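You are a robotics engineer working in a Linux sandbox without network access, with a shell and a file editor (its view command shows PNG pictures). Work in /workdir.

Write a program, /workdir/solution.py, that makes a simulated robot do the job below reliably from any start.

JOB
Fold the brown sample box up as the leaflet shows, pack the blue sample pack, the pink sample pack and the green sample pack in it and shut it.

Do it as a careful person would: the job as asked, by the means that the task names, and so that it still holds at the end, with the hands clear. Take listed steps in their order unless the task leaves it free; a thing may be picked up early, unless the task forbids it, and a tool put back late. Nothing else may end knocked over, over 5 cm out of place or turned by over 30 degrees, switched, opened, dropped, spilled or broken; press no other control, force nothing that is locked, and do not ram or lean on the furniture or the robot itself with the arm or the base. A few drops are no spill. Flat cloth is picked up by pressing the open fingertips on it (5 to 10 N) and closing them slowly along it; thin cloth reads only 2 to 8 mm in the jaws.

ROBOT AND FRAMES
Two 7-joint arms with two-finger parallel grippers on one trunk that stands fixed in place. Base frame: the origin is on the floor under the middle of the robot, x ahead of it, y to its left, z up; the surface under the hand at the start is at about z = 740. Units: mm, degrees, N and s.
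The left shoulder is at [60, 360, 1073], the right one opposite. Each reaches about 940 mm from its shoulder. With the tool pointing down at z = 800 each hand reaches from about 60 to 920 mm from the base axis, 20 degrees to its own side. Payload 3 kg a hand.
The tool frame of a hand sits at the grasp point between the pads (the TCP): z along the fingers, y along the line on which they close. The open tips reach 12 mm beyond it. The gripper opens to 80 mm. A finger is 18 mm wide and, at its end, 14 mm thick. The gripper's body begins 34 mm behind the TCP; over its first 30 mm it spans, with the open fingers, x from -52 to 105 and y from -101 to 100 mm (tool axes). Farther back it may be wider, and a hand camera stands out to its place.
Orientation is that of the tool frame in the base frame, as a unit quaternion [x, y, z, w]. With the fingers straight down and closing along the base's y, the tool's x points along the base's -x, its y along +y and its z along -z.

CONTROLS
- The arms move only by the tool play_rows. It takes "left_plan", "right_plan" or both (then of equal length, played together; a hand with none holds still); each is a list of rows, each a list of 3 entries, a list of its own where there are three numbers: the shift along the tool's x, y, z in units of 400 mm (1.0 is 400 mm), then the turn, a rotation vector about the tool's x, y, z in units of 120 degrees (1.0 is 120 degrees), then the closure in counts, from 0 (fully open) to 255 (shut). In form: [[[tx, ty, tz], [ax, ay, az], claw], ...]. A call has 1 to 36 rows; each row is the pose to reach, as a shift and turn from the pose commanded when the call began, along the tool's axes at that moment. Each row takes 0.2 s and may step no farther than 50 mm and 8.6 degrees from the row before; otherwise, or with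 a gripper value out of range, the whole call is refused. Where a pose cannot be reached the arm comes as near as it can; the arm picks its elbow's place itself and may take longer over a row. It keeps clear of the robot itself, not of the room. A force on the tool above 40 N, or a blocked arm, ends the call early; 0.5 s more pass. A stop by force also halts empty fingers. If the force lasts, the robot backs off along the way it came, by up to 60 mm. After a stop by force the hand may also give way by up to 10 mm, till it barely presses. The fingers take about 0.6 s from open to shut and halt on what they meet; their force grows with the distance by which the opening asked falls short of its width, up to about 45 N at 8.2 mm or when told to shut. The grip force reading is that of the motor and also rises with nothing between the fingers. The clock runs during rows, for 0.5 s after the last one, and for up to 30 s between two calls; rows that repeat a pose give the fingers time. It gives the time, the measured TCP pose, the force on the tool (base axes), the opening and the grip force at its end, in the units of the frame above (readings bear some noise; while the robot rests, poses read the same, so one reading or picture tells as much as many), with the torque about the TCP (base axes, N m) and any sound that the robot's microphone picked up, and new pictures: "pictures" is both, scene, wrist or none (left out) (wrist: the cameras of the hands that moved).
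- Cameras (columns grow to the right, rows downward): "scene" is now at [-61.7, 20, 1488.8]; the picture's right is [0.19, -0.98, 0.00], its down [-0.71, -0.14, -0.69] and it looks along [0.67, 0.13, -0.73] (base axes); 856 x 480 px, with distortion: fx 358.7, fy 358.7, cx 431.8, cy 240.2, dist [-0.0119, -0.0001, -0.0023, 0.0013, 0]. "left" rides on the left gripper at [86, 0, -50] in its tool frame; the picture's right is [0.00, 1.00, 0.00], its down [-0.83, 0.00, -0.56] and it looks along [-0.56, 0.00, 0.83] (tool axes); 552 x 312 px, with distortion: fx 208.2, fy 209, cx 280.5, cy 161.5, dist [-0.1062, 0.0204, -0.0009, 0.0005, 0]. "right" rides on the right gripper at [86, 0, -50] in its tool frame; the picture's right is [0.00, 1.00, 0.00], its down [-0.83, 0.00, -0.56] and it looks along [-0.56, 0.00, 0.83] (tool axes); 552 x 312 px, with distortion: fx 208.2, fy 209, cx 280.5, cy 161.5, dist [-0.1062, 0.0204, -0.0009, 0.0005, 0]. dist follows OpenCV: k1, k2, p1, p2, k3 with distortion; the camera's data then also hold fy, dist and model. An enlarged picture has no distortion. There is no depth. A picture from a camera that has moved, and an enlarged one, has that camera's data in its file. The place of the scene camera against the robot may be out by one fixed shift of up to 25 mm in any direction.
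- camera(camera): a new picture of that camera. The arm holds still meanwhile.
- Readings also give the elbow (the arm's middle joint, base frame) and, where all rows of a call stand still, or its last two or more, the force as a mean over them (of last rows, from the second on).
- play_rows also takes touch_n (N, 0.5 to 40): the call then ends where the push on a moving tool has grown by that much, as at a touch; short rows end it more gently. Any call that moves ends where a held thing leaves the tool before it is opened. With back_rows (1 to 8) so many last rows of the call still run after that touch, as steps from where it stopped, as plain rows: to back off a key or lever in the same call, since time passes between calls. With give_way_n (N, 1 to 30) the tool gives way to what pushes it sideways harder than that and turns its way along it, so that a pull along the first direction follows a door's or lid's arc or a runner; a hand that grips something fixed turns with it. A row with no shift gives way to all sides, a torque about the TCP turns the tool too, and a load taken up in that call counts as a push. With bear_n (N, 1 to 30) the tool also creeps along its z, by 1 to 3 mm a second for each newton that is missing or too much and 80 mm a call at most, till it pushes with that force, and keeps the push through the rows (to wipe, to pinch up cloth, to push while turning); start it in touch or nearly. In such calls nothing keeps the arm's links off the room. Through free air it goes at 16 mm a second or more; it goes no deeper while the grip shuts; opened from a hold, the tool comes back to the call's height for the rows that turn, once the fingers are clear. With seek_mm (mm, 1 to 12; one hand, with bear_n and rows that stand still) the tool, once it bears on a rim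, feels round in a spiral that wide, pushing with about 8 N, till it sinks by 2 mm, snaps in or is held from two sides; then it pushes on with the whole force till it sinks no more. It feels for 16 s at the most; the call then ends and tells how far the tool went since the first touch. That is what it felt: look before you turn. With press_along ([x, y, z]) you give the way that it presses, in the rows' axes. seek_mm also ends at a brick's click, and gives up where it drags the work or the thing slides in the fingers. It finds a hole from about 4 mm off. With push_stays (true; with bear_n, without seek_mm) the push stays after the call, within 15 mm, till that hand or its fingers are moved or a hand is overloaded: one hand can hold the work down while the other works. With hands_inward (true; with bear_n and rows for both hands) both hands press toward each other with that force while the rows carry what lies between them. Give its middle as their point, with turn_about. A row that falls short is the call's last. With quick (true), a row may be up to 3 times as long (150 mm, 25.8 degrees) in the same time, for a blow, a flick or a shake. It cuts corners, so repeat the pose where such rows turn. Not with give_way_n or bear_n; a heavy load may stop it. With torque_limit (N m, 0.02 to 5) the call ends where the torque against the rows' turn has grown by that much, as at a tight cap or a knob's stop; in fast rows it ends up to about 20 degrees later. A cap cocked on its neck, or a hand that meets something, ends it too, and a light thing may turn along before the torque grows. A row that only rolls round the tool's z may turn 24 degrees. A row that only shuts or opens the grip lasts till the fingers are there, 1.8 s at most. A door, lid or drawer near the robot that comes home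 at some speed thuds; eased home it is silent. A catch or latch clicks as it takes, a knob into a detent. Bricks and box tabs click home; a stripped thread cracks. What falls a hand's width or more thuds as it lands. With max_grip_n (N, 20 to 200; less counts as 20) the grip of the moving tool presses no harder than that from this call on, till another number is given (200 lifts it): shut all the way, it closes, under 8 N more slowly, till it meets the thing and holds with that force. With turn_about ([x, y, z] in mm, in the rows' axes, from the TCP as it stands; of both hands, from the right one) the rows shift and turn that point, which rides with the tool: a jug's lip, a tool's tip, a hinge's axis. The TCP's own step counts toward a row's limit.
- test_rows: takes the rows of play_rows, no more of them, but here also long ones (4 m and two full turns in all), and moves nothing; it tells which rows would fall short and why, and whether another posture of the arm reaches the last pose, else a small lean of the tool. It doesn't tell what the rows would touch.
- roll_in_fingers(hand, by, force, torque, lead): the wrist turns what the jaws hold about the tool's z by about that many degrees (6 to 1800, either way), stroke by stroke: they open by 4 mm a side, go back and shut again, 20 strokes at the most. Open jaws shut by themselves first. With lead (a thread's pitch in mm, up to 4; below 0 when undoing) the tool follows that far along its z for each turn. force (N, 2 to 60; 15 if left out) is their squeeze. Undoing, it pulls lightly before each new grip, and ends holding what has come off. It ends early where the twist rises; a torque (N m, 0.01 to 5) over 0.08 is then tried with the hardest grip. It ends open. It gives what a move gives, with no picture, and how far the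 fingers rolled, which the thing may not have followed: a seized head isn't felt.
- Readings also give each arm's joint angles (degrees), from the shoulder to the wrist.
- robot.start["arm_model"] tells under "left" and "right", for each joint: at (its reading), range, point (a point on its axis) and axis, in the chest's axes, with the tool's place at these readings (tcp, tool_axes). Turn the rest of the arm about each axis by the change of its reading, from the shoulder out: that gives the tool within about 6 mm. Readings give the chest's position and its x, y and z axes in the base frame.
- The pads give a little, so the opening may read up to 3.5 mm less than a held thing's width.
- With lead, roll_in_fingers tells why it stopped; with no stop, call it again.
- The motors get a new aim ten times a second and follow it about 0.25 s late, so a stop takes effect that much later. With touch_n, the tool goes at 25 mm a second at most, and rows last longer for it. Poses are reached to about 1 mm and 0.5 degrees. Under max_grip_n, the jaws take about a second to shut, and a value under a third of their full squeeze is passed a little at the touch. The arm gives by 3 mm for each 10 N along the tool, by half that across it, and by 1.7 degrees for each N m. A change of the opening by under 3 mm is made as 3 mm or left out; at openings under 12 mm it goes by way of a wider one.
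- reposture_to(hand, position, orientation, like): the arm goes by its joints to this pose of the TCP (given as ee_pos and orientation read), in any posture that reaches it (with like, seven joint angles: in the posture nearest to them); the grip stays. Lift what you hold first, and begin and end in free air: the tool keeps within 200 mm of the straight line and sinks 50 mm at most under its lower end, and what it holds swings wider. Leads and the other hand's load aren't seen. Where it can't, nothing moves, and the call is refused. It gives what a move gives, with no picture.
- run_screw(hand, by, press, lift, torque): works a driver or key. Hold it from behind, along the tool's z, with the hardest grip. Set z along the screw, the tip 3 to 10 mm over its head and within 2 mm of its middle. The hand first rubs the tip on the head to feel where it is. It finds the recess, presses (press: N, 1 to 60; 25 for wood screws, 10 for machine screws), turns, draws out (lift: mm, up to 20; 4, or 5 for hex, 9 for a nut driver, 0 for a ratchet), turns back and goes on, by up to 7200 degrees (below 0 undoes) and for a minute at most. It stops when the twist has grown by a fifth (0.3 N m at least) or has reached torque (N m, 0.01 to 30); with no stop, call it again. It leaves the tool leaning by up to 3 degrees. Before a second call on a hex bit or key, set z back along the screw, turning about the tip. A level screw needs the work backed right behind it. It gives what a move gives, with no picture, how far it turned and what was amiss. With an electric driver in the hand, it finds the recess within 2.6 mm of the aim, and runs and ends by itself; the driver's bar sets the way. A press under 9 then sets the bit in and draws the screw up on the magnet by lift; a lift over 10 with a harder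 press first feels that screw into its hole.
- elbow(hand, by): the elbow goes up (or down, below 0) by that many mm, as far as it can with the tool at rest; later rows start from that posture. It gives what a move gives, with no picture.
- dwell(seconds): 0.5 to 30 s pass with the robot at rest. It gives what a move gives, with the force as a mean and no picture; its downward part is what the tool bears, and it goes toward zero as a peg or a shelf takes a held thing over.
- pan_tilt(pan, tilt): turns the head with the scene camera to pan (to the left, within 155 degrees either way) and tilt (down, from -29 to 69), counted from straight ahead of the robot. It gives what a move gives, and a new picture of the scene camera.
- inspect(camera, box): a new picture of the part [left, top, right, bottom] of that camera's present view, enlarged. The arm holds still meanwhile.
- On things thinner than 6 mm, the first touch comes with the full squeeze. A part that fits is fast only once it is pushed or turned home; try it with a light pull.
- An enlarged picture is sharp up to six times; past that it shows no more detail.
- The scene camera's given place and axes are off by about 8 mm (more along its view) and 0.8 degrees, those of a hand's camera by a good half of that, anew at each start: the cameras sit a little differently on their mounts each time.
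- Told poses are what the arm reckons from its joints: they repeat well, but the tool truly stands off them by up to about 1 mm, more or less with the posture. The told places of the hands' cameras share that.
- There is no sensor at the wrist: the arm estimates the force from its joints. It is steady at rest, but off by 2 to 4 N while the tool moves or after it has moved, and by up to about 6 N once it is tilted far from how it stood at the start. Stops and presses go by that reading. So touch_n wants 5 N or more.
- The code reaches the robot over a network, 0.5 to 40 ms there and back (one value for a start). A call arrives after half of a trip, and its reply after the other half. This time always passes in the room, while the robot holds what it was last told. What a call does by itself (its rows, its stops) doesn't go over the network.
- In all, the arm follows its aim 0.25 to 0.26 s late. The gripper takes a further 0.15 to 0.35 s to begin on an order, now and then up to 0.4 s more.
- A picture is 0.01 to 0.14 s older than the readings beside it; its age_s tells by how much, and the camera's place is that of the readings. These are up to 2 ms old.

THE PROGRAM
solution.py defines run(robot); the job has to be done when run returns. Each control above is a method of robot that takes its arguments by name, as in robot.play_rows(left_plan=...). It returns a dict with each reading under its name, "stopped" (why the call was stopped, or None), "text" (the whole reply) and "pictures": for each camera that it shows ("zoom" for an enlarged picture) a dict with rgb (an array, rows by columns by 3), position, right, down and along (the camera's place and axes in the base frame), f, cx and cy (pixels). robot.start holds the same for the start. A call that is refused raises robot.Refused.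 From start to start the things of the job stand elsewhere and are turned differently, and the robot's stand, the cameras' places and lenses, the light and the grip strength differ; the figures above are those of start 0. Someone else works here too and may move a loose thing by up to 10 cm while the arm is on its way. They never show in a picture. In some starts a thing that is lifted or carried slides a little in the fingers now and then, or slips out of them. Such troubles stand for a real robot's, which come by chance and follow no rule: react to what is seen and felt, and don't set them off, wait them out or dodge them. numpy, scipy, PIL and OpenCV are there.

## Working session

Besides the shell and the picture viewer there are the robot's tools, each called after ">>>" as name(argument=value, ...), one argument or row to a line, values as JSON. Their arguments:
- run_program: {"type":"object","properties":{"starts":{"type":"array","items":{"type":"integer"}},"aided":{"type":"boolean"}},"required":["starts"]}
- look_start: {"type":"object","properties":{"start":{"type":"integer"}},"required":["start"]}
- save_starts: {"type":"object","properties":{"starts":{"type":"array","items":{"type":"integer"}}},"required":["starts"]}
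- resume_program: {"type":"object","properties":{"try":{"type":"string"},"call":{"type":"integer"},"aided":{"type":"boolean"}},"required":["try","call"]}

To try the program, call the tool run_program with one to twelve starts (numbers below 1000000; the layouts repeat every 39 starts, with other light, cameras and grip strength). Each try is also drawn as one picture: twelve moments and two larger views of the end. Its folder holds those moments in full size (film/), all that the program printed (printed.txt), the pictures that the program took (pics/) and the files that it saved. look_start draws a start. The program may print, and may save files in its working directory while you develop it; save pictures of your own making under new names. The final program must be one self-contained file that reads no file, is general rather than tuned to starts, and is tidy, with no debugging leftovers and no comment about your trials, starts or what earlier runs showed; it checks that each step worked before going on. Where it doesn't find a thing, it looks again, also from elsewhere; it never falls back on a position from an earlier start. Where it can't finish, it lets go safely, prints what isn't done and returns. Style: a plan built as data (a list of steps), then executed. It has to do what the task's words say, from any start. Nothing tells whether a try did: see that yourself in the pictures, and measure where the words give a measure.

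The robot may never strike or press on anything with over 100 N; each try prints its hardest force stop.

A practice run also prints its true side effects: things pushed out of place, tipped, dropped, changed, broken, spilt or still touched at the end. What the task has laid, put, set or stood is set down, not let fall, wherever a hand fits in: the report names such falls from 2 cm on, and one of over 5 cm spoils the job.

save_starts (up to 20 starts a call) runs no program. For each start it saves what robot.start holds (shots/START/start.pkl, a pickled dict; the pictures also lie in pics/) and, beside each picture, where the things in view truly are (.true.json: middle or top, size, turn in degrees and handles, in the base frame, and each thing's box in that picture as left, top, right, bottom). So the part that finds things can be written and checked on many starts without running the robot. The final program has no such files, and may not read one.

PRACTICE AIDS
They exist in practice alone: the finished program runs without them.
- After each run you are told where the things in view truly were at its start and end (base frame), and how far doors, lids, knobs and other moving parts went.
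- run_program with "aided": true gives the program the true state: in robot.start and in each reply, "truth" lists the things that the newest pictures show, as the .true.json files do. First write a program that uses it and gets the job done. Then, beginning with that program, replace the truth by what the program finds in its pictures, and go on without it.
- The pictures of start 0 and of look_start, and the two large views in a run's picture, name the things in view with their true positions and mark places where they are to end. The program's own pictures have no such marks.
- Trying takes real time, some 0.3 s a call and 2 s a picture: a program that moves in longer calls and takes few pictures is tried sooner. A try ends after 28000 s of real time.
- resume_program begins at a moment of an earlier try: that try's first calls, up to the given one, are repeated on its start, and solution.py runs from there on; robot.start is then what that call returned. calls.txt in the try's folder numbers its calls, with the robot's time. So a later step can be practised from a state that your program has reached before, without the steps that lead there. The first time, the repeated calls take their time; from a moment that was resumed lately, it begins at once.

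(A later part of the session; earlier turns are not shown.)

```bash
cd /workdir && cat src/a_base.py; cat dev/off.py; cat /tmp/t.py; cat runs/104_start1039/printed.txt
```

```text
"""Folds a flat mailer box up, packs three sample packs in it and shuts it.

Lengths are in mm and angles in degrees.  The box frame has its origin on the table under the
middle of the box's floor, y toward the lid and z up.  The box is worked on with the lid to the
robot's right, so that its +x side is the near one.
"""
from collections import namedtuple
from contextlib import suppress
from functools import partial
from itertools import chain

import cv2
import numpy as np
from scipy.optimize import least_squares
from scipy.spatial.transform import Rotation

TABLE = 740.0                 # height of the table top
CARD = 2.7                    # thickness of the card
PACK = (104.0, 40.0, 18.0)
COLOURS = ('blue', 'pink', 'green')

# The blank, as distances from the middle of the floor or between creases.
SIDE_X, END_Y, EAR_Y, WING_X = 91.5, 81.6, 78.2, 87.0
WALL, WALL_TOP, INNER_WALL, LID, FLAP, WING = 48.1, 6.8, 47.2, 153.0, 39.4, 39.5

# The hands.
HANDS = ('left', 'right')
TIP, FINGER, HALF_PAD = 11.7, 14.0, 9.0   # tip beyond the TCP, its thickness and half its width
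SHOULDER = {'left': (60.0, 360.0), 'right': (60.0, -360.0)}
UPRIGHT_REACH = (320, 775)    # from the shoulder, for a hand that points straight down at the table
GRIP_HEIGHT = 7.5             # of the fingertips over the underside of a gripped pack
RIGHT_OF_ROBOT = (0, -1)
REST_JOINTS = [-115.6, 49.4, 96.0, 144.3, -59.5, 61.2, -67.3]   # elbow out, clear of the view


class Trouble(Exception):
    """A step could not go on as planned."""


# ---------------------------------------------------------------------------------- geometry

def vec(*values):
    return np.array(values, float)


def unit(v):
    return np.asarray(v, float) / np.linalg.norm(v)


def heading(angle):
    return vec(np.cos(np.radians(angle)), np.sin(np.radians(angle)))


def wrap(angle, period=360):
    return (angle + period / 2) % period - period / 2


def turn(axis, angle):
    return Rotation.from_rotvec(unit(axis) * np.radians(angle)).as_matrix()


def angle_between(a, b):
    return np.degrees(Rotation.from_matrix(a.T @ b).magnitude())


def axes(z, x):
    """The orientation with this z axis and its x axis as near to x as can be."""
    z = unit(z)
    x = unit(x - z * np.dot(x, z))
    return np.column_stack([x, np.cross(z, x), z])


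def sweep(first, last, step):
    """Evenly spaced values from first to last, at most step apart."""
    return np.linspace(first, last, int(np.ceil(abs(last - first) / step)) + 1)


def clearance(a, b):
    """The distance, seen from above, between the hulls of two sets of points; below 0 where they overlap."""
    return ((b[:, :2] @ BEARINGS).min(0) - (a[:, :2] @ BEARINGS).max(0)).max()


BEARINGS = heading(np.arange(0, 360, 0.5))
UP = vec(0, 0, 1)
DOWNWARD = axes(-UP, vec(-1, 0, 0))


class Pose(namedtuple('Pose', 'p R gap')):
    """Place and orientation of a TCP, and the opening of its jaws."""

    def moved(self, shift):
        return self._replace(p=self.p + shift)

    def raised(self, height):
        return self.moved(UP * height)

    def opened(self, gap):
        return self._replace(gap=gap)


class Frame:
    """A place on the table and a turn about the vertical."""

    def __init__(self, x, y, yaw):
        self.x, self.y, self.yaw = x, y, yaw
        self.origin, self.R = vec(x, y, TABLE), turn(UP, yaw)

    def to_base(self, points):
        return self.origin + np.asarray(points, float) @ self.R.T

    def to_local(self, points):
        return (np.asarray(points, float) - self.origin) @ self.R

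    def tool(self, tip, z, x, gap=0):
        """The pose with the middle of the fingertips at tip; all given in this frame."""
        return Pose(self.to_base(tip - unit(z) * TIP), self.R @ axes(z, x), gap)

    def toward(self, other, share):
        return Frame(*(vec(self.x, self.y) * (1 - share) + vec(other.x, other.y) * share),
                     self.yaw + wrap(other.yaw - self.yaw) * share)

    def near(self, other, distance, angle):
        return (np.linalg.norm(self.origin - other.origin) < distance
                and abs(wrap(self.yaw - other.yaw)) < angle)


# -------------------------------------------------------------------------------------- arms

def other(hand):
    return 'right' if hand == 'left' else 'left'


def rest_pose(hand, gap):
    side = 1 if hand == 'left' else -1
    return Pose(vec(470, 500 * side, 930), turn(UP, -90 * side) @ DOWNWARD, gap)


def yaw_and_tilt(R, hand):
    """Splits an orientation into a turn within this wrist's range and a tilt vector."""
    axis = np.cross(-UP, R[:, 2])
    size = np.linalg.norm(axis)
    tilt = axis * np.arctan2(size, -R[2, 2]) / max(size, 1e-9)
    x = Rotation.from_rotvec(-tilt).apply(R[:, 0])
    middle = -60 if hand == 'left' else 60
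    return middle + wrap(np.degrees(np.arctan2(-x[1], -x[0])) - middle), tilt


def between(a, b, share):
    rotvec = Rotation.from_matrix(a.R.T @ b.R).as_rotvec()
    return Pose(a.p + (b.p - a.p) * share, a.R @ Rotation.from_rotvec(rotvec * share).as_matrix(), b.gap)


def row(start, pose):
    rotvec = Rotation.from_matrix(start.R.T @ pose.R).as_rotvec()
    return [(start.R.T @ (pose.p - start.p) / 400).tolist(), (np.degrees(rotvec) / 120).tolist(),
            int(round(255 * (1 - np.clip(pose.gap, 0, 80) / 80)))]


class Arms:
    """Moves the hands through poses given in the base frame."""

    def __init__(self, robot):
        self.robot, self.readings, self.clicks = robot, dict(robot.start), 0
        self.aim = {hand: self.measured(hand) for hand in HANDS}
        self.aim_is_exact = dict.fromkeys(HANDS, False)
        self.holder = 'right'     # the hand that steadies the work

    def call(self, control, **arguments):
        try:
            reply = getattr(self.robot, control)(**arguments)
        except self.robot.Refused as refusal:
            raise Trouble(f'{control} was refused: {refusal}')
        self.readings.update(reply)
        self.clicks += sum(line.count('click') for line in reply['text'].split('\n') if 'heard' in line)
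        return reply

    def measured(self, hand):
        R = Rotation.from_quat(self.readings[hand + '_orientation']).as_matrix()
        return Pose(vec(*self.readings[hand + '_ee_pos']), R, self.width(hand))

    def width(self, hand):
        return self.readings[hand + '_grip_width']

    def force(self, hand):
        return vec(*self.readings[hand + '_wrist_force'])

    def wait(self, seconds):
        self.call('dwell', seconds=seconds)

    def move(self, paths, step=45.0, **options):
        """Runs each hand along its list of poses, in rows of at most step mm."""
        rows, last = [], self.aim
        for poses in zip(*paths.values()):
            goal = dict(zip(paths, poses))
            count = max(max(np.linalg.norm(goal[h].p - last[h].p) / step,
                            angle_between(last[h].R, goal[h].R) / 8, 1) for h in goal)
            shares = np.linspace(0, 1, int(np.ceil(count)) + 1)[1:]
            rows += [{h: between(last[h], goal[h], share) for h in goal} for share in shares]
            last = goal
        while rows:
            count = 1
            while count < min(36, len(rows)) and all(
                    angle_between(self.aim[h].R, rows[count][h].R) < 115 for h in paths):
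                count += 1
            batch, rows = rows[:count], rows[count:]
            plans = {h + '_plan': [row(self.aim[h], r[h]) for r in batch] for h in paths}
            reply = self.call('play_rows', **plans, **options)
            self.aim = {**self.aim, **batch[-1]}
            short = [line for line in reply['text'].split('\n') if 'out of reach' in line]
            if short or 'bear_n' in options:
                self.aim_is_exact.update(dict.fromkeys(paths, False))
            why = reply['stopped'] or (short[0] if short and not all(map(self.arrived, paths)) else None)
            if why:
                for hand in HANDS if 'limit' in why else paths:
                    self.aim[hand] = self.measured(hand).opened(self.aim[hand].gap)
                    self.aim_is_exact[hand] = False
                if 'held thing left' not in why:
                    raise Trouble(why)
                self.move({h: [batch[-1][h]] for h in paths}, step=min(step, 10), **options)

    def given(self, hand):
        """How far the hand stands off its aim."""
        return self.measured(hand).p - self.aim[hand].p

    def arrived(self, hand):
        return np.linalg.norm(self.given(hand)) < 3 and angle_between(self.measured(hand).R, self.aim[hand].R) < 2

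    def go(self, hand, *poses, **options):
        self.move({hand: poses}, **options)

    def grip(self, hand, gap, **options):
        self.go(hand, self.aim[hand].opened(gap), **options)

    def feel(self, hand, goal, force):
        """Goes straight toward goal; tells whether it touched something on the way."""
        start = self.aim[hand]
        try:
            self.go(hand, goal, step=5, touch_n=force)
        except Trouble as trouble:
            if 'as much as was asked' not in str(trouble):
                raise
            way = unit(goal.p - start.p)
            self.aim[hand] = goal._replace(p=start.p + way * (way @ (self.aim[hand].p - start.p)))
            return True
        return False

    def bear(self, hand, force, free):
        """Presses down with this force; free is the force read before the touch."""
        for _ in range(4):
            missing = force - (self.force(hand) - free)[2]
            if abs(missing) < 1.5:
                break
            self.go(hand, self.aim[hand].raised(-np.clip(missing / 2.6, -6, 6)), step=2)

    def crossing(self, hand, goal, z, count):
        """Poses at the height z on the straight way to goal, turning within the wrist's range."""
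        start = self.aim[hand]
        (yaw0, tilt0), (yaw1, tilt1) = yaw_and_tilt(start.R, hand), yaw_and_tilt(goal.R, hand)
        a, b = vec(*start.p[:2], z), vec(*goal.p[:2], z)
        poses = [start._replace(p=a)]
        for k in np.linspace(0, 1, count + 1)[1:]:
            tilt = Rotation.from_rotvec(tilt0 + (tilt1 - tilt0) * k).as_matrix()
            poses.append(Pose(a + (b - a) * k, tilt @ turn(UP, yaw0 + (yaw1 - yaw0) * k) @ DOWNWARD, goal.gap))
        return poses

    def travel(self, goals, height=110):
        """Rises to at least this height over the table, crosses over and comes down at the goals."""
        turns = [abs(yaw_and_tilt(goal.R, h)[0] - yaw_and_tilt(self.aim[h].R, h)[0]) for h, goal in goals.items()]
        count = int(max(turns) // 30) + 1
        self.move({h: self.crossing(h, goal, max(TABLE + height, self.aim[h].p[2], goal.p[2]), count) + [goal]
                   for h, goal in goals.items()})

    def settle(self, hand):
        """Goes to the rest pose by the joints, which also makes the aim exact again."""
        pose = rest_pose(hand, self.aim[hand].gap)
        self.call('reposture_to', hand=hand, position=pose.p.tolist(), like=REST_JOINTS,
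                  orientation=Rotation.from_matrix(pose.R).as_quat().tolist())
        self.aim[hand], self.aim_is_exact[hand] = pose, True

    def away(self, hands):
        return [hand for hand in hands if np.linalg.norm(self.aim[hand].p - rest_pose(hand, 0).p) > 1]

    def park(self, *hands):
        hands = hands or HANDS
        if self.away(hands):
            self.travel({hand: rest_pose(hand, self.aim[hand].gap) for hand in self.away(hands)})
        for hand in hands:
            bent = np.abs(np.subtract(self.readings[hand + '_joint angles'], REST_JOINTS)).max()
            if bent > 8 or not self.aim_is_exact[hand] or not self.arrived(hand):
                self.settle(hand)

    def let_go(self):
        """Sets down what is held, draws the hands back along their fingers (the steadying one last) and parks them."""
        for hand in self.away((other(self.holder), self.holder)):
            with suppress(Trouble):
                if self.width(hand) > 30 and self.aim[hand].gap == 0:
                    self.feel(hand, self.aim[hand].raised(TABLE - self.aim[hand].p[2]), 7)
                    self.grip(hand, self.width(hand) + 6, max_grip_n=200)
                elif 1.5 < self.width(hand) < 30:
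                    self.grip(hand, min(self.width(hand) + 30, 42))
                self.go(hand, self.aim[hand].moved(-self.aim[hand].R[:, 2] * 60), step=15)
        for height in (230, 160):
            for hand in sorted(self.away(HANDS), key=lambda h: -self.aim[h].p[2]):
                with suppress(Trouble):
                    self.travel({hand: rest_pose(hand, self.aim[hand].gap)}, height)
        for hand in HANDS:
            self.settle(hand)
import pickle,glob,time,sys,os
os.chdir('/workdir')
exec(open('src/a_base.py').read()); exec(open('src/b_eyes.py').read())
HINGES=list(PANELS)
np.set_printoptions(precision=1,suppress=True,linewidth=200)
NAMES={'right side':'near side','left side':'far side','right front ear':'near front ear','left front ear':'far front ear','right back ear':'near back ear','left back ear':'far back ear',
 'right lid wing':'near wing','left lid wing':'far wing','lid flap':'flap'}
ab=lambda n:''.join(w[0] for w in n.split()).upper()
def load(run):
    R=[]
    for f in sorted(glob.glob(glob.glob(f'runs/{run}')[0]+'/p*.pkl')):
        d=pickle.load(open(f,'rb')); d['cam']=list(d['pictures'])[0]; R.append(d)
    return R
def pic(d):
    c=dict(d['pictures'][d['cam']]); c['rgb']=cv2.imdecode(c['rgb'],1); return c
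def tbox(d):
    b=d['truth']['brown sample box']; tip=b.get('tilt') or 0
    return Frame(*(vec(*b['centre'])-turn(UP,b['yaw'])@vec(0,END_Y*(1-heading(tip)[0]),0))[:2],b['yaw'])
def tang(d):
    o=dict.fromkeys(HINGES,0.)
    for n,t in d['truth'].items():
        if 'now' in t: n=n.replace('brown sample box ',''); o[NAMES.get(n,n)]=t['now']
    tip=d['truth']['brown sample box'].get('tilt') or 0; o['floor']=tip; o['back wall']-=tip
    return o
def parked(d): return all(np.linalg.norm(d['aim'][h][0]-rest_pose(h,0).p)<2 for h in HANDS)
def err(a,b): return vec(a.x-b.x,a.y-b.y,wrap(a.yaw-b.yaw))
FLAT=dict.fromkeys(HINGES,0.)
def calib(R,verbose=False):
    cams={'scene':Camera((15,.8)),'left':Camera((4,.45)),'right':Camera((4,.45))}; cams['zoom']=cams['scene']
    S=[d for d in R if d['step']=='start']
    wide=View(pic([d for d in S if d['cam']=='scene'][-1]),cams['scene'])
    wide.camera.tint=np.median(wide.tint,axis=(0,1))-ROOM_TINT
    b,sc=search_table(wide,FLAT,Frame(600,-100,180),np.arange(0,360,3.))
    views=[];blanks=[]
    for d in [[d for d in S if d['cam']=='zoom'][-1]]+[d for d in S if d['cam'] in HANDS]:
        v=View(pic(d),cams[d['cam']]); v.learn_tint(solids(placed_panels(b,FLAT))); bb,s=search_table(v,FLAT,b,b.yaw+np.arange(-4,5,1.))
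        v.camera.tint=np.median(v.tint[v.covered(solids(placed_panels(bb,FLAT)))>0],0)-TINTS['card']
        views.append(v); blanks.append(bb)
        if verbose: print(d['cam'],round(s,2),err(bb,tbox(S[-1])),v.camera.tint*100)
    b=calibrate(views,blanks)
    if verbose: print('calib',err(b,tbox(S[-1])),*[cams[k].error for k in ('scene','left','right')])
    return cams,b,views
def overlay(d,v,box,angles,im=None,col=(0,255,0)):
    if im is None:
        c=pic(d); im=c['rgb']
        if 'dist' in c: im=cv2.undistort(im,v.K,c['dist'])
        im=np.ascontiguousarray(im[...,::-1])
    pl=placed_panels(box,angles); m=v.covered(solids(pl)); e=cv2.morphologyEx(m,cv2.MORPH_GRADIENT,np.ones((2,2),'u1'))>0; im[e]=col
    p,f=visible_cut_edges(pl,v.eye)
    for u in v.project(p[f>0.1][::2]): cv2.circle(im,(int(round(u[0])),int(round(u[1]))),0,(0,0,255),-1)
    return im

GRIP_HEIGHT=7.5
LATCHED={'front wall':90,'wall top':87,'inner wall':93,'near side':89,'far side':89,'near front ear':90,'far front ear':90}
def shapes_for(step):
    for k,v in {'near side':[{'near side':78}],'far side':[{'far side':78}],'front ears':[{'near front ear':80,'far front ear':80}],'fold the back ears':[{'near back ear':80,'far back ear':80}],
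      'lift the front':[{'front wall':21}],'inner wall':[LATCHED,{'front wall':51,'wall top':42,'inner wall':63}],'press the back':[{'near back ear':88,'far back ear':88}],'near wing':[{'near wing':88}],'far wing':[{'far wing':88}],
      'flap':[{'flap':54}],'back wall':[{'back wall':38}],'shut':[{'back wall':88,'lid':93,'flap':85}]}.items():
        if k in step: return v
    return []
class FakeArms:
    def __init__(s): s.q={}
    def call(s,control,camera=None,**kw):
        k='zoom' if control=='inspect' else camera; return {'pictures':{k:pic(s.q[k])}}
    def park(s,*a): pass
    def travel(s,*a): raise Trouble('would look round')
    def measured(s,h): r=s.q[h]['read']; return Pose(vec(*r[h+'_ee_pos']),Rotation.from_quat(r[h+'_orientation']).as_matrix(),0)
def tpack(d,c): t=d['truth'][c+' sample pack']; return Pack(*t['centre'][:2],t['yaw'],t['centre'][2]-TABLE-9)
def perr(a,b): return f"({a.x-b.x:.0f},{a.y-b.y:.0f},{wrap(a.yaw-b.yaw,180):.0f},z{a.underside-b.underside:.0f})"
exec(open('/workdir/dev/off.py').read())
exec(open('src/c_job.py').read())
R=load('091_start51'); d=[d for d in R if d['step']=='start'][-1]
for d in (d,R[-1]):
    J=Job.__new__(Job); E=Eyes(FakeArms()); J.eyes=E; J.arms=E.arms
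    h=[l for l in open('runs/091_start51/log.txt') if l.startswith('edge')][0].split()
    E.edge,E.left=float(h[1]),float(h[3]); E.box=tbox(d); E.angles=tang(d); E.packs={c:tpack(d,c) for c in COLOURS}
    print({c:(round(p.x),round(p.y),round(p.yaw),round(reach('left',p.origin))) for c,p in E.packs.items()},E.box.x,E.box.y,E.box.yaw)
    def drag(c,s):
        p=E.packs[c]; print('drag',c,s); E.packs[c]=Pack(p.x+s[0],p.y+s[1],p.yaw)
    J.drag_pack=drag; E.look=lambda:None
    for c in COLOURS:
        for _ in range(3):
            if not in_upright_reach(E.packs[c].origin):
                t=time.time()
                try: J.draw_clear(c)
                except Trouble as e: print(e)
                print(time.time()-t)
fold the near wing up: the fingertip has slipped off the edge
pack the pink pack: the pink pack is hemmed in
pack the pink pack: the pink pack is hemmed in
pack the pink pack: the pink pack is hemmed in
pack the pink pack: the pink pack is hemmed in
pack the pink pack: the pink pack is hemmed in
pack the pink pack: the pink pack is hemmed in
pack the pink pack: the pink pack is hemmed in
pack the pink pack: the pink pack is hemmed in
Not done: pack the pink pack; make room for the green pack; pack the green pack; leave room for the wings; shut the lid
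```

```bash
cd /workdir && cat src/b_eyes.py
```

```text
# ------------------------------------------------------------------------- model of the box

def mirrored(outline):
    return [(-x, y) for x, y in outline]


def symmetric(half):
    return half + mirrored(half[::-1])


def both_sides(name, parent, outline):
    """A pair of panels; {} in the parent's name stands for the side."""
    return {f'{side} {name}': (parent.format(side), points)
            for side, points in (('near', outline), ('far', mirrored(outline)))}


# Each panel's parent and its outline on the flat blank, from one end of its crease to the other.
# The crease between the floor and the back wall stays on the table, and their angles count from it.
OUTLINES = {
    'floor': ('table', symmetric([(91.5, 81.6), (91.5, -81.6)])),
    **both_sides('side', 'floor', [(91.5, -78.2), (139.6, -78.2), (139.6, 78.2), (91.5, 78.2)]),
    **both_sides('front ear', '{} side', [(95, -78.2), (95, -139), (127.7, -139), (137.7, -119), (137.7, -78.2)]),
    **both_sides('back ear', '{} side', [(95, 78.2), (95, 134), (127.7, 134), (137.7, 114), (137.7, 78.2)]),
    'front wall': ('floor', symmetric([(93, -81.6), (93, -129.7)])),
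    'wall top': ('front wall', symmetric([(88.5, -129.7), (88.5, -136.5)])),
    'inner wall': ('wall top', symmetric([(88.5, -136.5), (86, -184.5)])),
    'back wall': ('table', symmetric([(91.5, 81.6), (91.5, 129.7)])),
    'lid': ('back wall', symmetric([(87, 129.7), (87, 282.7)])),
    **both_sides('wing', 'lid', [(87, 133.5), (101, 141), (116, 158), (127, 180), (127, 262), (87, 276)]),
    'flap': ('lid', symmetric([(83, 282.7), (70.5, 322)])),
}


class Panel:
    """A convex piece of the blank, in the box frame as it lies flat."""

    def __init__(self, parent, outline):
        points = np.array([(x, y, CARD / 2) for x, y in outline])
        edges = np.roll(points, -1, axis=0) - points
        normals = np.cross(edges, UP) / np.linalg.norm(edges, axis=1, keepdims=True)
        self.normals = normals * np.sign(normals[0] @ (points[0] - points.mean(0)))
        self.limits = (self.normals * points).sum(1)
        self.parent, self.hinge = parent, points[0]
        self.axis = np.cross(UP, self.normals[-1])
        self.corners = np.concatenate([points - UP * CARD / 2, points + UP * CARD / 2])
        samples = [(start + unit(edge) * way, normal) for start, edge, normal in zip(points, edges, self.normals)
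                   for way in np.arange(RIM_STEP / 2, np.linalg.norm(edge), RIM_STEP)]
        self.rim, self.outward = map(np.array, zip(*samples))

    def contains(self, points):
        return (points @ self.normals.T < self.limits).all(1)

    def rim_clear_of(self, panels, distance):
        """The points of the rim, and their normals, that have none of these panels so far beyond them."""
        free = ~np.any([panel.contains(self.rim + self.outward * distance) for panel in panels], axis=0)
        return self.rim[free], self.outward[free]


RIM_STEP = 2.5
PANELS = {name: Panel(*entry) for name, entry in OUTLINES.items()}
CUT_EDGES = {name: panel.rim_clear_of(PANELS.values(), 0.3) for name, panel in PANELS.items()}
BLANK_OUTLINE = [np.concatenate(part) for part in zip(*(p.rim_clear_of(PANELS.values(), 9) for p in PANELS.values()))]


def placed_panels(box, angles):
    """Turn and shift that take each panel from the flat blank to the base frame."""
    places = {}
    for name, panel in PANELS.items():
        (R, shift), fold = places.get(panel.parent, (box.R, box.origin)), turn(panel.axis, angles[name])
        places[name] = R @ fold, shift + R @ (panel.hinge - fold @ panel.hinge)
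    return places


def solids(places):
    return [PANELS[name].corners @ R.T + shift for name, (R, shift) in places.items()]


def visible_cut_edges(places, eye):
    """Points on the cut edges that can be seen from eye, and how squarely each one is seen."""
    points = np.concatenate([CUT_EDGES[name][0] @ R.T + shift for name, (R, shift) in places.items()])
    normals = np.concatenate([CUT_EDGES[name][1] @ R.T for name, (R, _) in places.items()])
    rays = (eye - points) / np.linalg.norm(eye - points, axis=1, keepdims=True)
    facing = (rays * normals).sum(1)
    points, rays, facing = points[facing > 0], rays[facing > 0], facing[facing > 0]
    for name, (R, shift) in places.items():
        start, way = (points - shift) @ R, rays @ R
        length = (CARD / 2 - start[:, 2]) / (way[:, 2] + 1e-9)
        facing[(length > 0.5) & PANELS[name].contains(start + way * length[:, None])] = 0
    return points, facing


class Pack(Frame):
    """A pack with the middle of its underside so far over the table, and one end raised by pitch."""

    def __init__(self, x, y, yaw, underside=0.0, pitch=0.0):
        super().__init__(x, y, yaw)
        self.underside, self.pitch = underside, pitch

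    def corners(self):
        signs = [(a, b, c) for a in (-1, 1) for b in (-1, 1) for c in (-1, 1)]
        corners = signs * (vec(*PACK) / 2 - 0.7) @ turn((0, 1, 0), self.pitch)
        return self.to_base(corners + UP * (self.underside + PACK[2] / 2))


# ---------------------------------------------------------------------------------- pictures

# A tint is a pair of log colour ratios, which shade and exposure leave alone; these count from the table's.
TINT_AXES = np.array([(0.75, 1), (-1, 0), (0.25, -1)], np.float32)
ROOM_TINT = (0.065, 0.05)       # the median of a wide view
TINTS = {'table': (0, 0), 'card': (0.12, 0.5), 'blue': (-0.11, -0.52), 'pink': (0.32, 0.22), 'green': (-0.24, -0.09)}

GRID = 4.0       # mm per cell in a map of the table
MAP_X, MAP_Y = np.meshgrid(np.arange(150, 1100, GRID), np.arange(-900, 750, GRID), indexing='ij')


def sample(image, pixels, outside=0.0):
    pixels = np.asarray(pixels, np.float32)
    grid = pixels if pixels.ndim == 3 else pixels[None]
    values = cv2.remap(image, grid, None, cv2.INTER_LINEAR, borderValue=outside)
    return values.reshape(pixels.shape[:-1] + image.shape[2:])


def filled(shape, outlines):
    """A mask of the convex hulls of these sets of pixels."""
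    mask = np.zeros(shape, np.uint8)
    for pixels in outlines:
        cv2.fillConvexPoly(mask, cv2.convexHull((np.clip(pixels, -4000, 4000) * 16).astype(np.int32)), 1, shift=4)
    return mask


def disc(radius):
    return cv2.getStructuringElement(cv2.MORPH_ELLIPSE, (2 * radius + 1,) * 2)


def climb(score, start, steps, halvings=3):
    """Searches along one value after the other, in ever smaller steps; gives the best values and their score."""
    values, best = np.array(start, float), score(start)
    for level in range(halvings + 1):
        for _ in range(6):
            before = best
            for step in np.diag(steps)[np.flatnonzero(steps)] / 2 ** level:
                for sign in (1, -1):
                    while (trial := score(values + sign * step)) > best:
                        values, best = values + sign * step, trial
            if best == before:
                break
    return values, best


class Camera:
    """What is learnt about a camera: how it sits on its mount (shift, then turn) and the tint it gives the table."""

    def __init__(self, spread):
        self.spread, self.error, self.tint = np.repeat(spread, 3), np.zeros(6), np.zeros(2)


class View:
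    """A picture without distortion, and the camera that took it."""

    def __init__(self, picture, camera):
        self.camera, rgb = camera, picture['rgb']
        fx, fy = picture['f'], picture.get('fy', picture['f'])
        self.K = np.array([(fx, 0, picture['cx']), (0, fy, picture['cy']), (0, 0, 1)])
        if 'dist' in picture:
            rgb = cv2.undistort(rgb, self.K, vec(*picture['dist']))
        self.told_place = vec(*picture['position'])
        self.told_axes = np.column_stack([picture[axis] for axis in ('right', 'down', 'along')])
        levels = np.log(cv2.GaussianBlur(rgb.astype(np.float32), (0, 0), 0.8) + 4)
        self.shape, self.light, self.tint = rgb.shape[:2], levels.mean(2), levels @ TINT_AXES
        self.correct(camera.error)

    def correct(self, error):
        self.eye = self.told_place + self.told_axes @ error[:3]
        self.axes = self.told_axes @ Rotation.from_rotvec(np.radians(error[3:])).as_matrix()

    def project(self, points):
        rays = (points - self.eye) @ self.axes @ self.K.T
        return rays[..., :2] / np.maximum(rays[..., 2:], 1)

    def on_level(self, rays, height):
        return self.eye + rays * (TABLE + height - self.eye[2]) / np.minimum(rays[..., 2:], -1e-3)

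    def points_at(self, pixels, height):
        return self.on_level(np.insert(pixels, 2, 1, axis=-1) @ np.linalg.inv(self.K).T @ self.axes.T, height)

    def from_above(self, image, height=0):
        return sample(image, self.project(np.dstack([MAP_X, MAP_Y, np.full_like(MAP_X, TABLE + height)])))

    def likeness(self, name):
        """From 1 for pixels of this tint to -1 for those of another one."""
        tint = self.tint - self.camera.tint.astype(np.float32)
        off = {n: np.hypot(tint[..., 0] - a, tint[..., 1] - b) for n, (a, b) in TINTS.items()}
        own, size = off.pop(name), np.hypot(*TINTS[name])
        rival = np.minimum(np.min(list(off.values()), axis=0), size)
        return np.clip((rival - own) / size * 1.6, -1, 1).astype(np.float32)

    def covered(self, bodies):
        return filled(self.shape, [self.project(corners) for corners in bodies])

    def learn_tint(self, card):
        self.camera.tint = np.median(self.tint[self.covered(card) > 0], axis=0) - TINTS['card']


# ---------------------------------------------------------------------------- finding the box

def search_table(view, angles, near, yaws):
    """Where on the table a box of this shape covers most card, to a few mm and degrees, and what share."""
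    half = int(360 / GRID)
    card = np.pad(view.from_above(view.likeness('card')), half)
    found = []
    for yaw in yaws:
        shadows = [view.on_level(corners - view.eye, 0) - near.origin
                   for corners in solids(placed_panels(Frame(near.x, near.y, yaw), angles))]
        stencil = filled((2 * half + 1,) * 2, [points[:, 1::-1] / GRID + half for points in shadows])
        _, score, _, (column, line) = cv2.minMaxLoc(cv2.matchTemplate(card, stencil.astype(np.float32), cv2.TM_CCORR))
        found.append((score - abs(wrap(yaw - near.yaw)), Frame(MAP_X[line, column], MAP_Y[line, column], yaw),
                      score / stencil.sum()))
    return max(found, key=lambda entry: entry[0])[1:]


Fit = namedtuple('Fit', 'score box angles')


class BoxMatcher:
    """Scores a box against an enlarged picture: card within its outline, dotted flutes along its cut edges."""

    def __init__(self, view):
        self.view, self.card = view, view.likeness('card')
        xx, yy, xy = (cv2.Sobel(view.light, cv2.CV_32F, *order) for order in ((2, 0), (0, 2), (1, 1)))
        dots = cv2.GaussianBlur(np.sqrt(np.abs(xx * yy - xy * xy)), (0, 0), 1.3)
        self.flutes = np.minimum(dots, 0.4) * cv2.dilate((self.card > 0).astype(np.uint8), disc(3)) - 0.08

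    def score(self, box, angles):
        places = placed_panels(box, angles)
        mask = self.view.covered(solids(places))
        points, facing = visible_cut_edges(places, self.view.eye)
        edges = sample(self.flutes, self.view.project(points)) @ np.minimum(2 * facing, 1)
        return cv2.mean(self.card, mask)[0] * cv2.countNonZero(mask) + 80 * edges

    def refine(self, box, angles, names, step):
        def unpack(values):
            return Frame(*values[:3]), {**angles, **dict(zip(names, values[3:]))}

        values, score = climb(lambda v: self.score(*unpack(v)), [box.x, box.y, box.yaw] + [angles[n] for n in names],
                              step * vec(1, 1, 0.5, *[1.5] * len(names)), 2)
        return Fit(score, *unpack(values))

    def fit(self, box, angles, loose):
        """Each loose panel is tried at all angles, and taken to be at another one only for a clear gain."""
        score, box, angles = self.refine(box, angles, [], 3)
        for name in loose:
            trials = [{**angles, name: angle} for angle in np.arange(0, 112, 2.5)]
            gains = [self.score(box, trial) - 4 * min(abs(trial[name] - angles[name]), 20) for trial in trials]
            if max(gains) > score:
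                angles = trials[np.argmax(gains)]
                score = self.score(box, angles)
        return self.refine(box, angles, loose, 1.5)


def outline_in(view, blank, reach_px):
    """Points of the flat blank's outline, with the place and the normal of the edge that the view shows for each."""
    points, outward = BLANK_OUTLINE
    hidden_face = ((view.eye - blank.to_base(points)) * (outward @ blank.R.T)).sum(1) < 0
    points = points + UP * CARD / 2 * hidden_face[:, None]
    pixels = view.project(blank.to_base(points))
    along = view.project(blank.to_base(points + np.cross(UP, outward))) - pixels
    normals = along[:, ::-1] * (1, -1) / np.linalg.norm(along, axis=1, keepdims=True)
    normals *= np.sign(((view.project(blank.to_base(points + outward)) - pixels) * normals).sum(1, keepdims=True))
    ways = np.linspace(-reach_px, reach_px, 41)
    profiles = sample(view.likeness('card'), pixels[:, None] + ways[:, None] * normals[:, None], np.nan)
    clean = (profiles[:, :5].mean(1) > 0.4) & (profiles[:, -5:].mean(1) < -0.4) & np.isfinite(profiles).all(1)
    edge = pixels + normals * reach_px * profiles.mean(1, keepdims=True)
    return points[clean], edge[clean], normals[clean]


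def calibrate(views, blanks):
    """Finds the blank's place and each camera's error together, from the outline in all the views."""
    cameras = list(dict.fromkeys(view.camera for view in views))
    spread = np.concatenate([camera.spread for camera in cameras])

    def misses(values):
        blank, errors = Frame(*values[:3]), dict(zip(cameras, values[3:].reshape(-1, 6)))
        found = [values[3:] / spread]
        for view, (points, edge, normals) in zip(views, outlines):
            view.correct(errors[view.camera])
            off = ((view.project(blank.to_base(points)) - edge) * normals).sum(1)
            found.append(0.5 * off / (1 + off ** 2) ** 0.25)
        return np.concatenate(found)

    values = np.concatenate([(blanks[-1].x, blanks[-1].y, blanks[-1].yaw)] + [camera.error for camera in cameras])
    for reach_px in (9, 5, 4):
        outlines = [outline_in(view, blank, reach_px) for view, blank in zip(views, blanks)]
        values = least_squares(misses, values).x
        miss = np.sqrt(np.mean(misses(values) ** 2))
        blanks = [Frame(*values[:3])] * len(views)
    for camera, error in zip(cameras, values[3:].reshape(-1, 6)):
        camera.error = error
    return blanks[0] if miss < 0.4 and min(len(points) for points, _, _ in outlines) > 100 else None


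def bare_table(view):
    """The cells of the map that show the table, which is greener than what is round it."""
    redness = view.from_above(view.tint[..., 0] - np.float32(view.camera.tint[0]) - 0.03)
    return cv2.GaussianBlur(redness, (0, 0), 1.0) < -0.002


def table_edges(table):
    """x of the table's front edge and y of its left one."""
    xs, ys = MAP_X[:, 0], MAP_Y[0]
    share = table[:, (ys > -600) & (ys < 280)].mean(1)
    steps = (share[6:] - share[:-6])[xs[3:-3] < 650]
    front = xs[3 + np.argmax(np.convolve(steps, np.ones(5), 'same'))] + 12     # its front face is in view too
    share = table[(xs > front + 10) & (xs < front + 300)].mean(0)
    steps = (share[:-6] - share[6:]) * (ys[3:-3] > 150)
    return front, ys[3 + np.argmax(np.convolve(steps, np.ones(5), 'same'))]


# -------------------------------------------------------------------------- finding the packs

def pack_patches(view, allowed, height=PACK[2]):
    """For each colour, the hull of the patch at an allowed place that has the most of it."""
    patches, taken = {}, np.zeros(view.shape, np.uint8)
    for colour in ('pink', 'green', 'blue'):       # blue comes last: all labels have a blue band
        likeness = view.likeness(colour)
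        pixels = cv2.medianBlur(((likeness > 0) & (taken == 0)).astype(np.uint8), 3)
        _, labels, stats, _ = cv2.connectedComponentsWithStats(cv2.dilate(pixels, disc(6)))
        most = 450       # mm2
        for label in np.flatnonzero(stats[1:, cv2.CC_STAT_AREA] > 250) + 1:
            patch = (labels == label) & (pixels > 0)
            hull = cv2.convexHull(np.argwhere(patch)[:, ::-1].astype(np.float32))[:, 0]
            points, fill = view.points_at(hull, height), likeness[patch].sum() / max(cv2.contourArea(hull), 1)
            area = cv2.contourArea(points[:, :2].astype(np.float32))
            if fill > 0.15 and most < area * fill and area < 15000 and allowed(points.mean(0)):
                most, patches[colour] = area * fill, hull
        if colour in patches:
            taken |= cv2.dilate(filled(view.shape, [patches[colour]]), disc(1))
    return patches


def rough_pack(view, patch, underside=0):
    (x, y), (a, b), angle = cv2.minAreaRect(view.points_at(patch, underside + 13)[:, :2].astype(np.float32))
    return Pack(x, y, angle if a > b else angle + 90, underside)


class Sighting:
    """A pack's patch in a view; hidden marks where something nearer may cover more of it."""

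    def __init__(self, view, patch, hidden=0):
        inside = filled(view.shape, [patch])
        self.view, self.area = view, inside.sum()
        self.worth = cv2.GaussianBlur(np.where(inside, 1, hidden - 1.0).astype(np.float32), (0, 0), 1.0)

    def score(self, pack):
        mask = self.view.covered([pack.corners()])
        return cv2.mean(self.worth, mask)[0] * cv2.countNonZero(mask) / self.area


def fit_pack(sightings, guess, steps):
    """Lays the pack's outline on its patches; steps are along it, across it, in yaw, in height and in pitch."""
    def unpack(values):
        return Pack(*guess.to_base((*values[:2], 0))[:2], *values[2:])

    values, score = climb(lambda v: np.mean([sighting.score(unpack(v)) for sighting in sightings]),
                          (0, 0, guess.yaw, guess.underside, guess.pitch), steps)
    return unpack(values), score


# -------------------------------------------------------------------------------------- eyes

class Eyes:
    """Keeps track of the table, the box and the packs."""

    def __init__(self, arms):
        self.arms = arms
        self.cameras = {'scene': Camera((15, 0.8)), 'left': Camera((4, 0.45)), 'right': Camera((4, 0.45))}
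        self.edge = self.left = self.box = None     # the table's front edge and left edge, the box frame
        self.obstacles = None                       # points taken up by the leaflet, or beyond the table
        self.angles, self.packs, self.sightings = dict.fromkeys(PANELS, 0.0), {}, {}
        self.window = self.card_seen = None         # the last close look at the box

    def view(self, camera):
        return View(self.arms.call('camera', camera=camera)['pictures'][camera], self.cameras[camera])

    def enlarged(self):
        reply = self.arms.call('inspect', camera='scene', box=self.window)
        return View(reply['pictures']['zoom'], self.cameras['scene'])

    def close_look(self, wide, bodies):
        pixels = wide.project(np.concatenate(bodies))
        size = np.array([250, 140])
        corner = np.clip((pixels.min(0) + pixels.max(0) - size) / 2, 0, wide.shape[::-1] - size).astype(int)
        self.window = [*corner.tolist(), *(corner + size).tolist()]
        view = self.enlarged()
        self.card_seen = cv2.dilate((view.likeness('card') > -0.3).astype(np.uint8), disc(2))
        return view

    def box_in_place(self):
        """A box that has been moved shows card where there was none."""
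        fresh = ((self.enlarged().likeness('card') > 0.4) & (self.card_seen == 0)).astype(np.uint8)
        return cv2.morphologyEx(fresh, cv2.MORPH_OPEN, disc(1)).sum() < 200

    def view_from_above(self, hand, target, bearing):
        """The hand's camera looks at target from this bearing, as far as the arm reaches."""
        way = target[:2] + 110 * heading(bearing) - SHOULDER[hand]
        place = SHOULDER[hand] + unit(way) * min(np.linalg.norm(way), 740)
        self.arms.travel({hand: Pose(vec(*place, TABLE + 240), axes(-UP, vec(*(place - target[:2]), 0)), 80)}, 240)
        self.arms.wait(0.5)
        return self.view(hand)

    def panned_views(self):
        for pan in (-4, -4, -35, 25):
            yield View(self.arms.call('pan_tilt', pan=pan, tilt=48)['pictures']['scene'], self.cameras['scene'])

    def find_blank(self):
        for wide in self.panned_views():
            wide.camera.tint = np.median(wide.tint, axis=(0, 1)) - ROOM_TINT
            blank, share = search_table(wide, self.angles, Frame(600, -100, 180), range(0, 360, 3))
            if share > 0.5:
                return wide, blank
        raise Trouble('the flat box is nowhere to be seen')

    def blank_in(self, view, rough):
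        """The card also tells the camera's colour cast."""
        view.learn_tint(solids(placed_panels(rough, self.angles)))
        blank, _ = search_table(view, self.angles, rough, rough.yaw + np.arange(-4, 5))
        view.learn_tint(solids(placed_panels(blank, self.angles)))
        return blank

    def survey(self):
        """Finds the flat blank, and learns the cameras' errors by looking at it from several sides."""
        for _ in range(3):
            wide, rough = self.find_blank()
            views = [self.close_look(wide, solids(placed_panels(rough, self.angles)))]
            for hand, bearings in (('right', (290, 225, 160)), ('left', (110, 190))):
                views += [self.view_from_above(hand, rough.to_base((0, 70, 0)), bearing) for bearing in bearings]
                self.arms.park(hand)
            if self.box_in_place():
                self.box = calibrate(views, [self.blank_in(view, rough) for view in views])
                if self.box:
                    return self.map_table()
        raise Trouble('the views of the flat box do not agree')

    def map_table(self):
        view = self.view('scene')
        table = bare_table(view)
        self.edge, self.left = table_edges(table)
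        self.look()
        bodies = solids(placed_panels(self.box, self.angles)) + [pack.corners() for pack in self.packs.values()]
        known = view.from_above(cv2.dilate(view.covered(bodies), disc(2))) > 0
        unknown = (~table & ~known & (MAP_X > self.edge + 100)).astype(np.uint8)
        large = cv2.morphologyEx(unknown, cv2.MORPH_OPEN, disc(10)) > 0
        self.obstacles = np.column_stack([MAP_X[large], MAP_Y[large]])

    def find_box(self, guesses):
        """A wide view that shows the box and, for each guess at its angles, its rough place and how well it fits."""
        for wide in chain([self.view('scene')], self.panned_views()):
            found = [(*search_table(wide, angles, self.box, self.box.yaw + np.arange(-180, 180, 4)), angles)
                     for angles in guesses]
            if max(share for _, share, _ in found) > 0.3:
                return wide, found
        raise Trouble('the box is nowhere to be seen')

    def look(self, shapes=()):
        """Measures the box and the packs anew; shapes are the angles that some panels may have got to."""
        loose = [name for name in PANELS if shapes and all(name in shape for shape in shapes)]
        if self.angles['back wall'] > 10 and 'back wall' not in loose:
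            loose.insert(0, 'back wall')      # it sags under the lid's weight
        wide, found = self.find_box([{**self.angles, **shape} for shape in ({}, *shapes)])
        box, _, angles = max(found, key=lambda entry: entry[1])
        close = self.close_look(wide, solids(placed_panels(box, angles)))
        matcher = BoxMatcher(close)
        fits = [matcher.fit(box, angles, loose) for box, _, angles in found]
        _, self.box, self.angles = max(fits, key=lambda fit: fit.score)
        if self.angles['lid'] < 10:
            self.find_packs(wide, close)

    def on_table(self, point, margin=-35):
        return self.edge + margin < point[0] < self.edge + 560 and -800 < point[1] < self.left - margin

    def in_tray(self, pack):
        x, y, _ = self.box.to_local(pack.origin)
        return abs(x) < SIDE_X and abs(y) < END_Y

    def lying_flat(self, view, patch):
        return rough_pack(view, patch, CARD * self.in_tray(rough_pack(view, patch)))

    def packs_in(self, view):
        """The packs that lie wholly within the view, taken to lie flat, each with its sighting."""
        def distance(points):
            return np.linalg.norm((points.mean(0) - view.eye)[:2])

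        patches, found = pack_patches(view, self.on_table), {}
        walls = [body for body in solids(placed_panels(self.box, self.angles)) if body[:, 2].max() > TABLE + 15]
        rough = {colour: self.lying_flat(view, patch) for colour, patch in patches.items()}
        for colour, patch in patches.items():
            if patch.min() > 3 and (patch.max(0) < np.subtract(view.shape[::-1], 4)).all():
                nearer = [body for body in walls + [pack.corners() for pack in rough.values()]
                          if distance(body) < distance(rough[colour].corners()) - 10]
                sighting = Sighting(view, patch, view.covered(nearer))
                found[colour] = fit_pack([sighting], rough[colour], (4, 4, 4, 0, 0))[0], sighting
        return found

    def find_packs(self, *views):
        """Later views count for more.  A pack in the tray may be covered; for any other, the left hand looks round."""
        found = {c: (pack, self.sightings[c]) for c, pack in self.packs.items() if self.in_tray(pack)}
        for view in views:
            found.update(self.packs_in(view))
        for x, y, bearing in ((170, 300, 150), (170, 50, 150), (330, 100, 130), (170, -250, 120)):
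            if len(found) < len(COLOURS):
                found = {**self.packs_in(self.view_from_above('left', vec(self.edge + x, y), bearing)), **found}
        self.arms.park()
        if len(found) < len(COLOURS):
            raise Trouble(' and '.join(f'the {c} pack' for c in COLOURS if c not in found) + ' cannot be found')
        for colour in COLOURS:
            self.packs[colour], self.sightings[colour] = found[colour]

    def pack_below(self, hand, colour):
        """A pack whose outline is not that of a flat one leans on something; the earlier view then helps."""
        view, last = self.view(hand), self.packs[colour]
        patch = pack_patches(view, lambda point: np.linalg.norm(point - last.origin) < 200).get(colour)
        if patch is None:
            raise Trouble(f'the {colour} pack is no longer there')
        sighting, start = Sighting(view, patch), rough_pack(view, patch, 25)
        pack, score = fit_pack([sighting], self.lying_flat(view, patch), (4, 4, 4, 0, 0))
        if score < 0.86:
            both = [sighting, self.sightings[colour]]
            fits = [fit_pack(both, Pack(start.x, start.y, yaw, 25, 25), (4,) * 5) for yaw in range(0, 360, 45)]
            raised, better = max(fits, key=lambda fit: fit[1])
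            if better > score and raised.underside > pack.underside + 5:
                pack = raised
        self.packs[colour] = pack
        return pack

    def pack_in_hand(self, hand, colour):
        """Where the held pack is; it may have slid along the pads."""
        view, pose = self.view(hand), self.arms.measured(hand)
        yaw = np.degrees(np.arctan2(pose.R[1, 0], pose.R[0, 0]))
        held = Pack(*pose.p[:2], yaw, pose.p[2] - TABLE - TIP - GRIP_HEIGHT)
        patch = pack_patches(view, lambda point: True, held.underside + PACK[2] / 2).get(colour)
        if patch is None or self.packs[colour].pitch:
            return held
        return fit_pack([Sighting(view, patch)], held, (6, 0, 0, 0, 0))[0]
```

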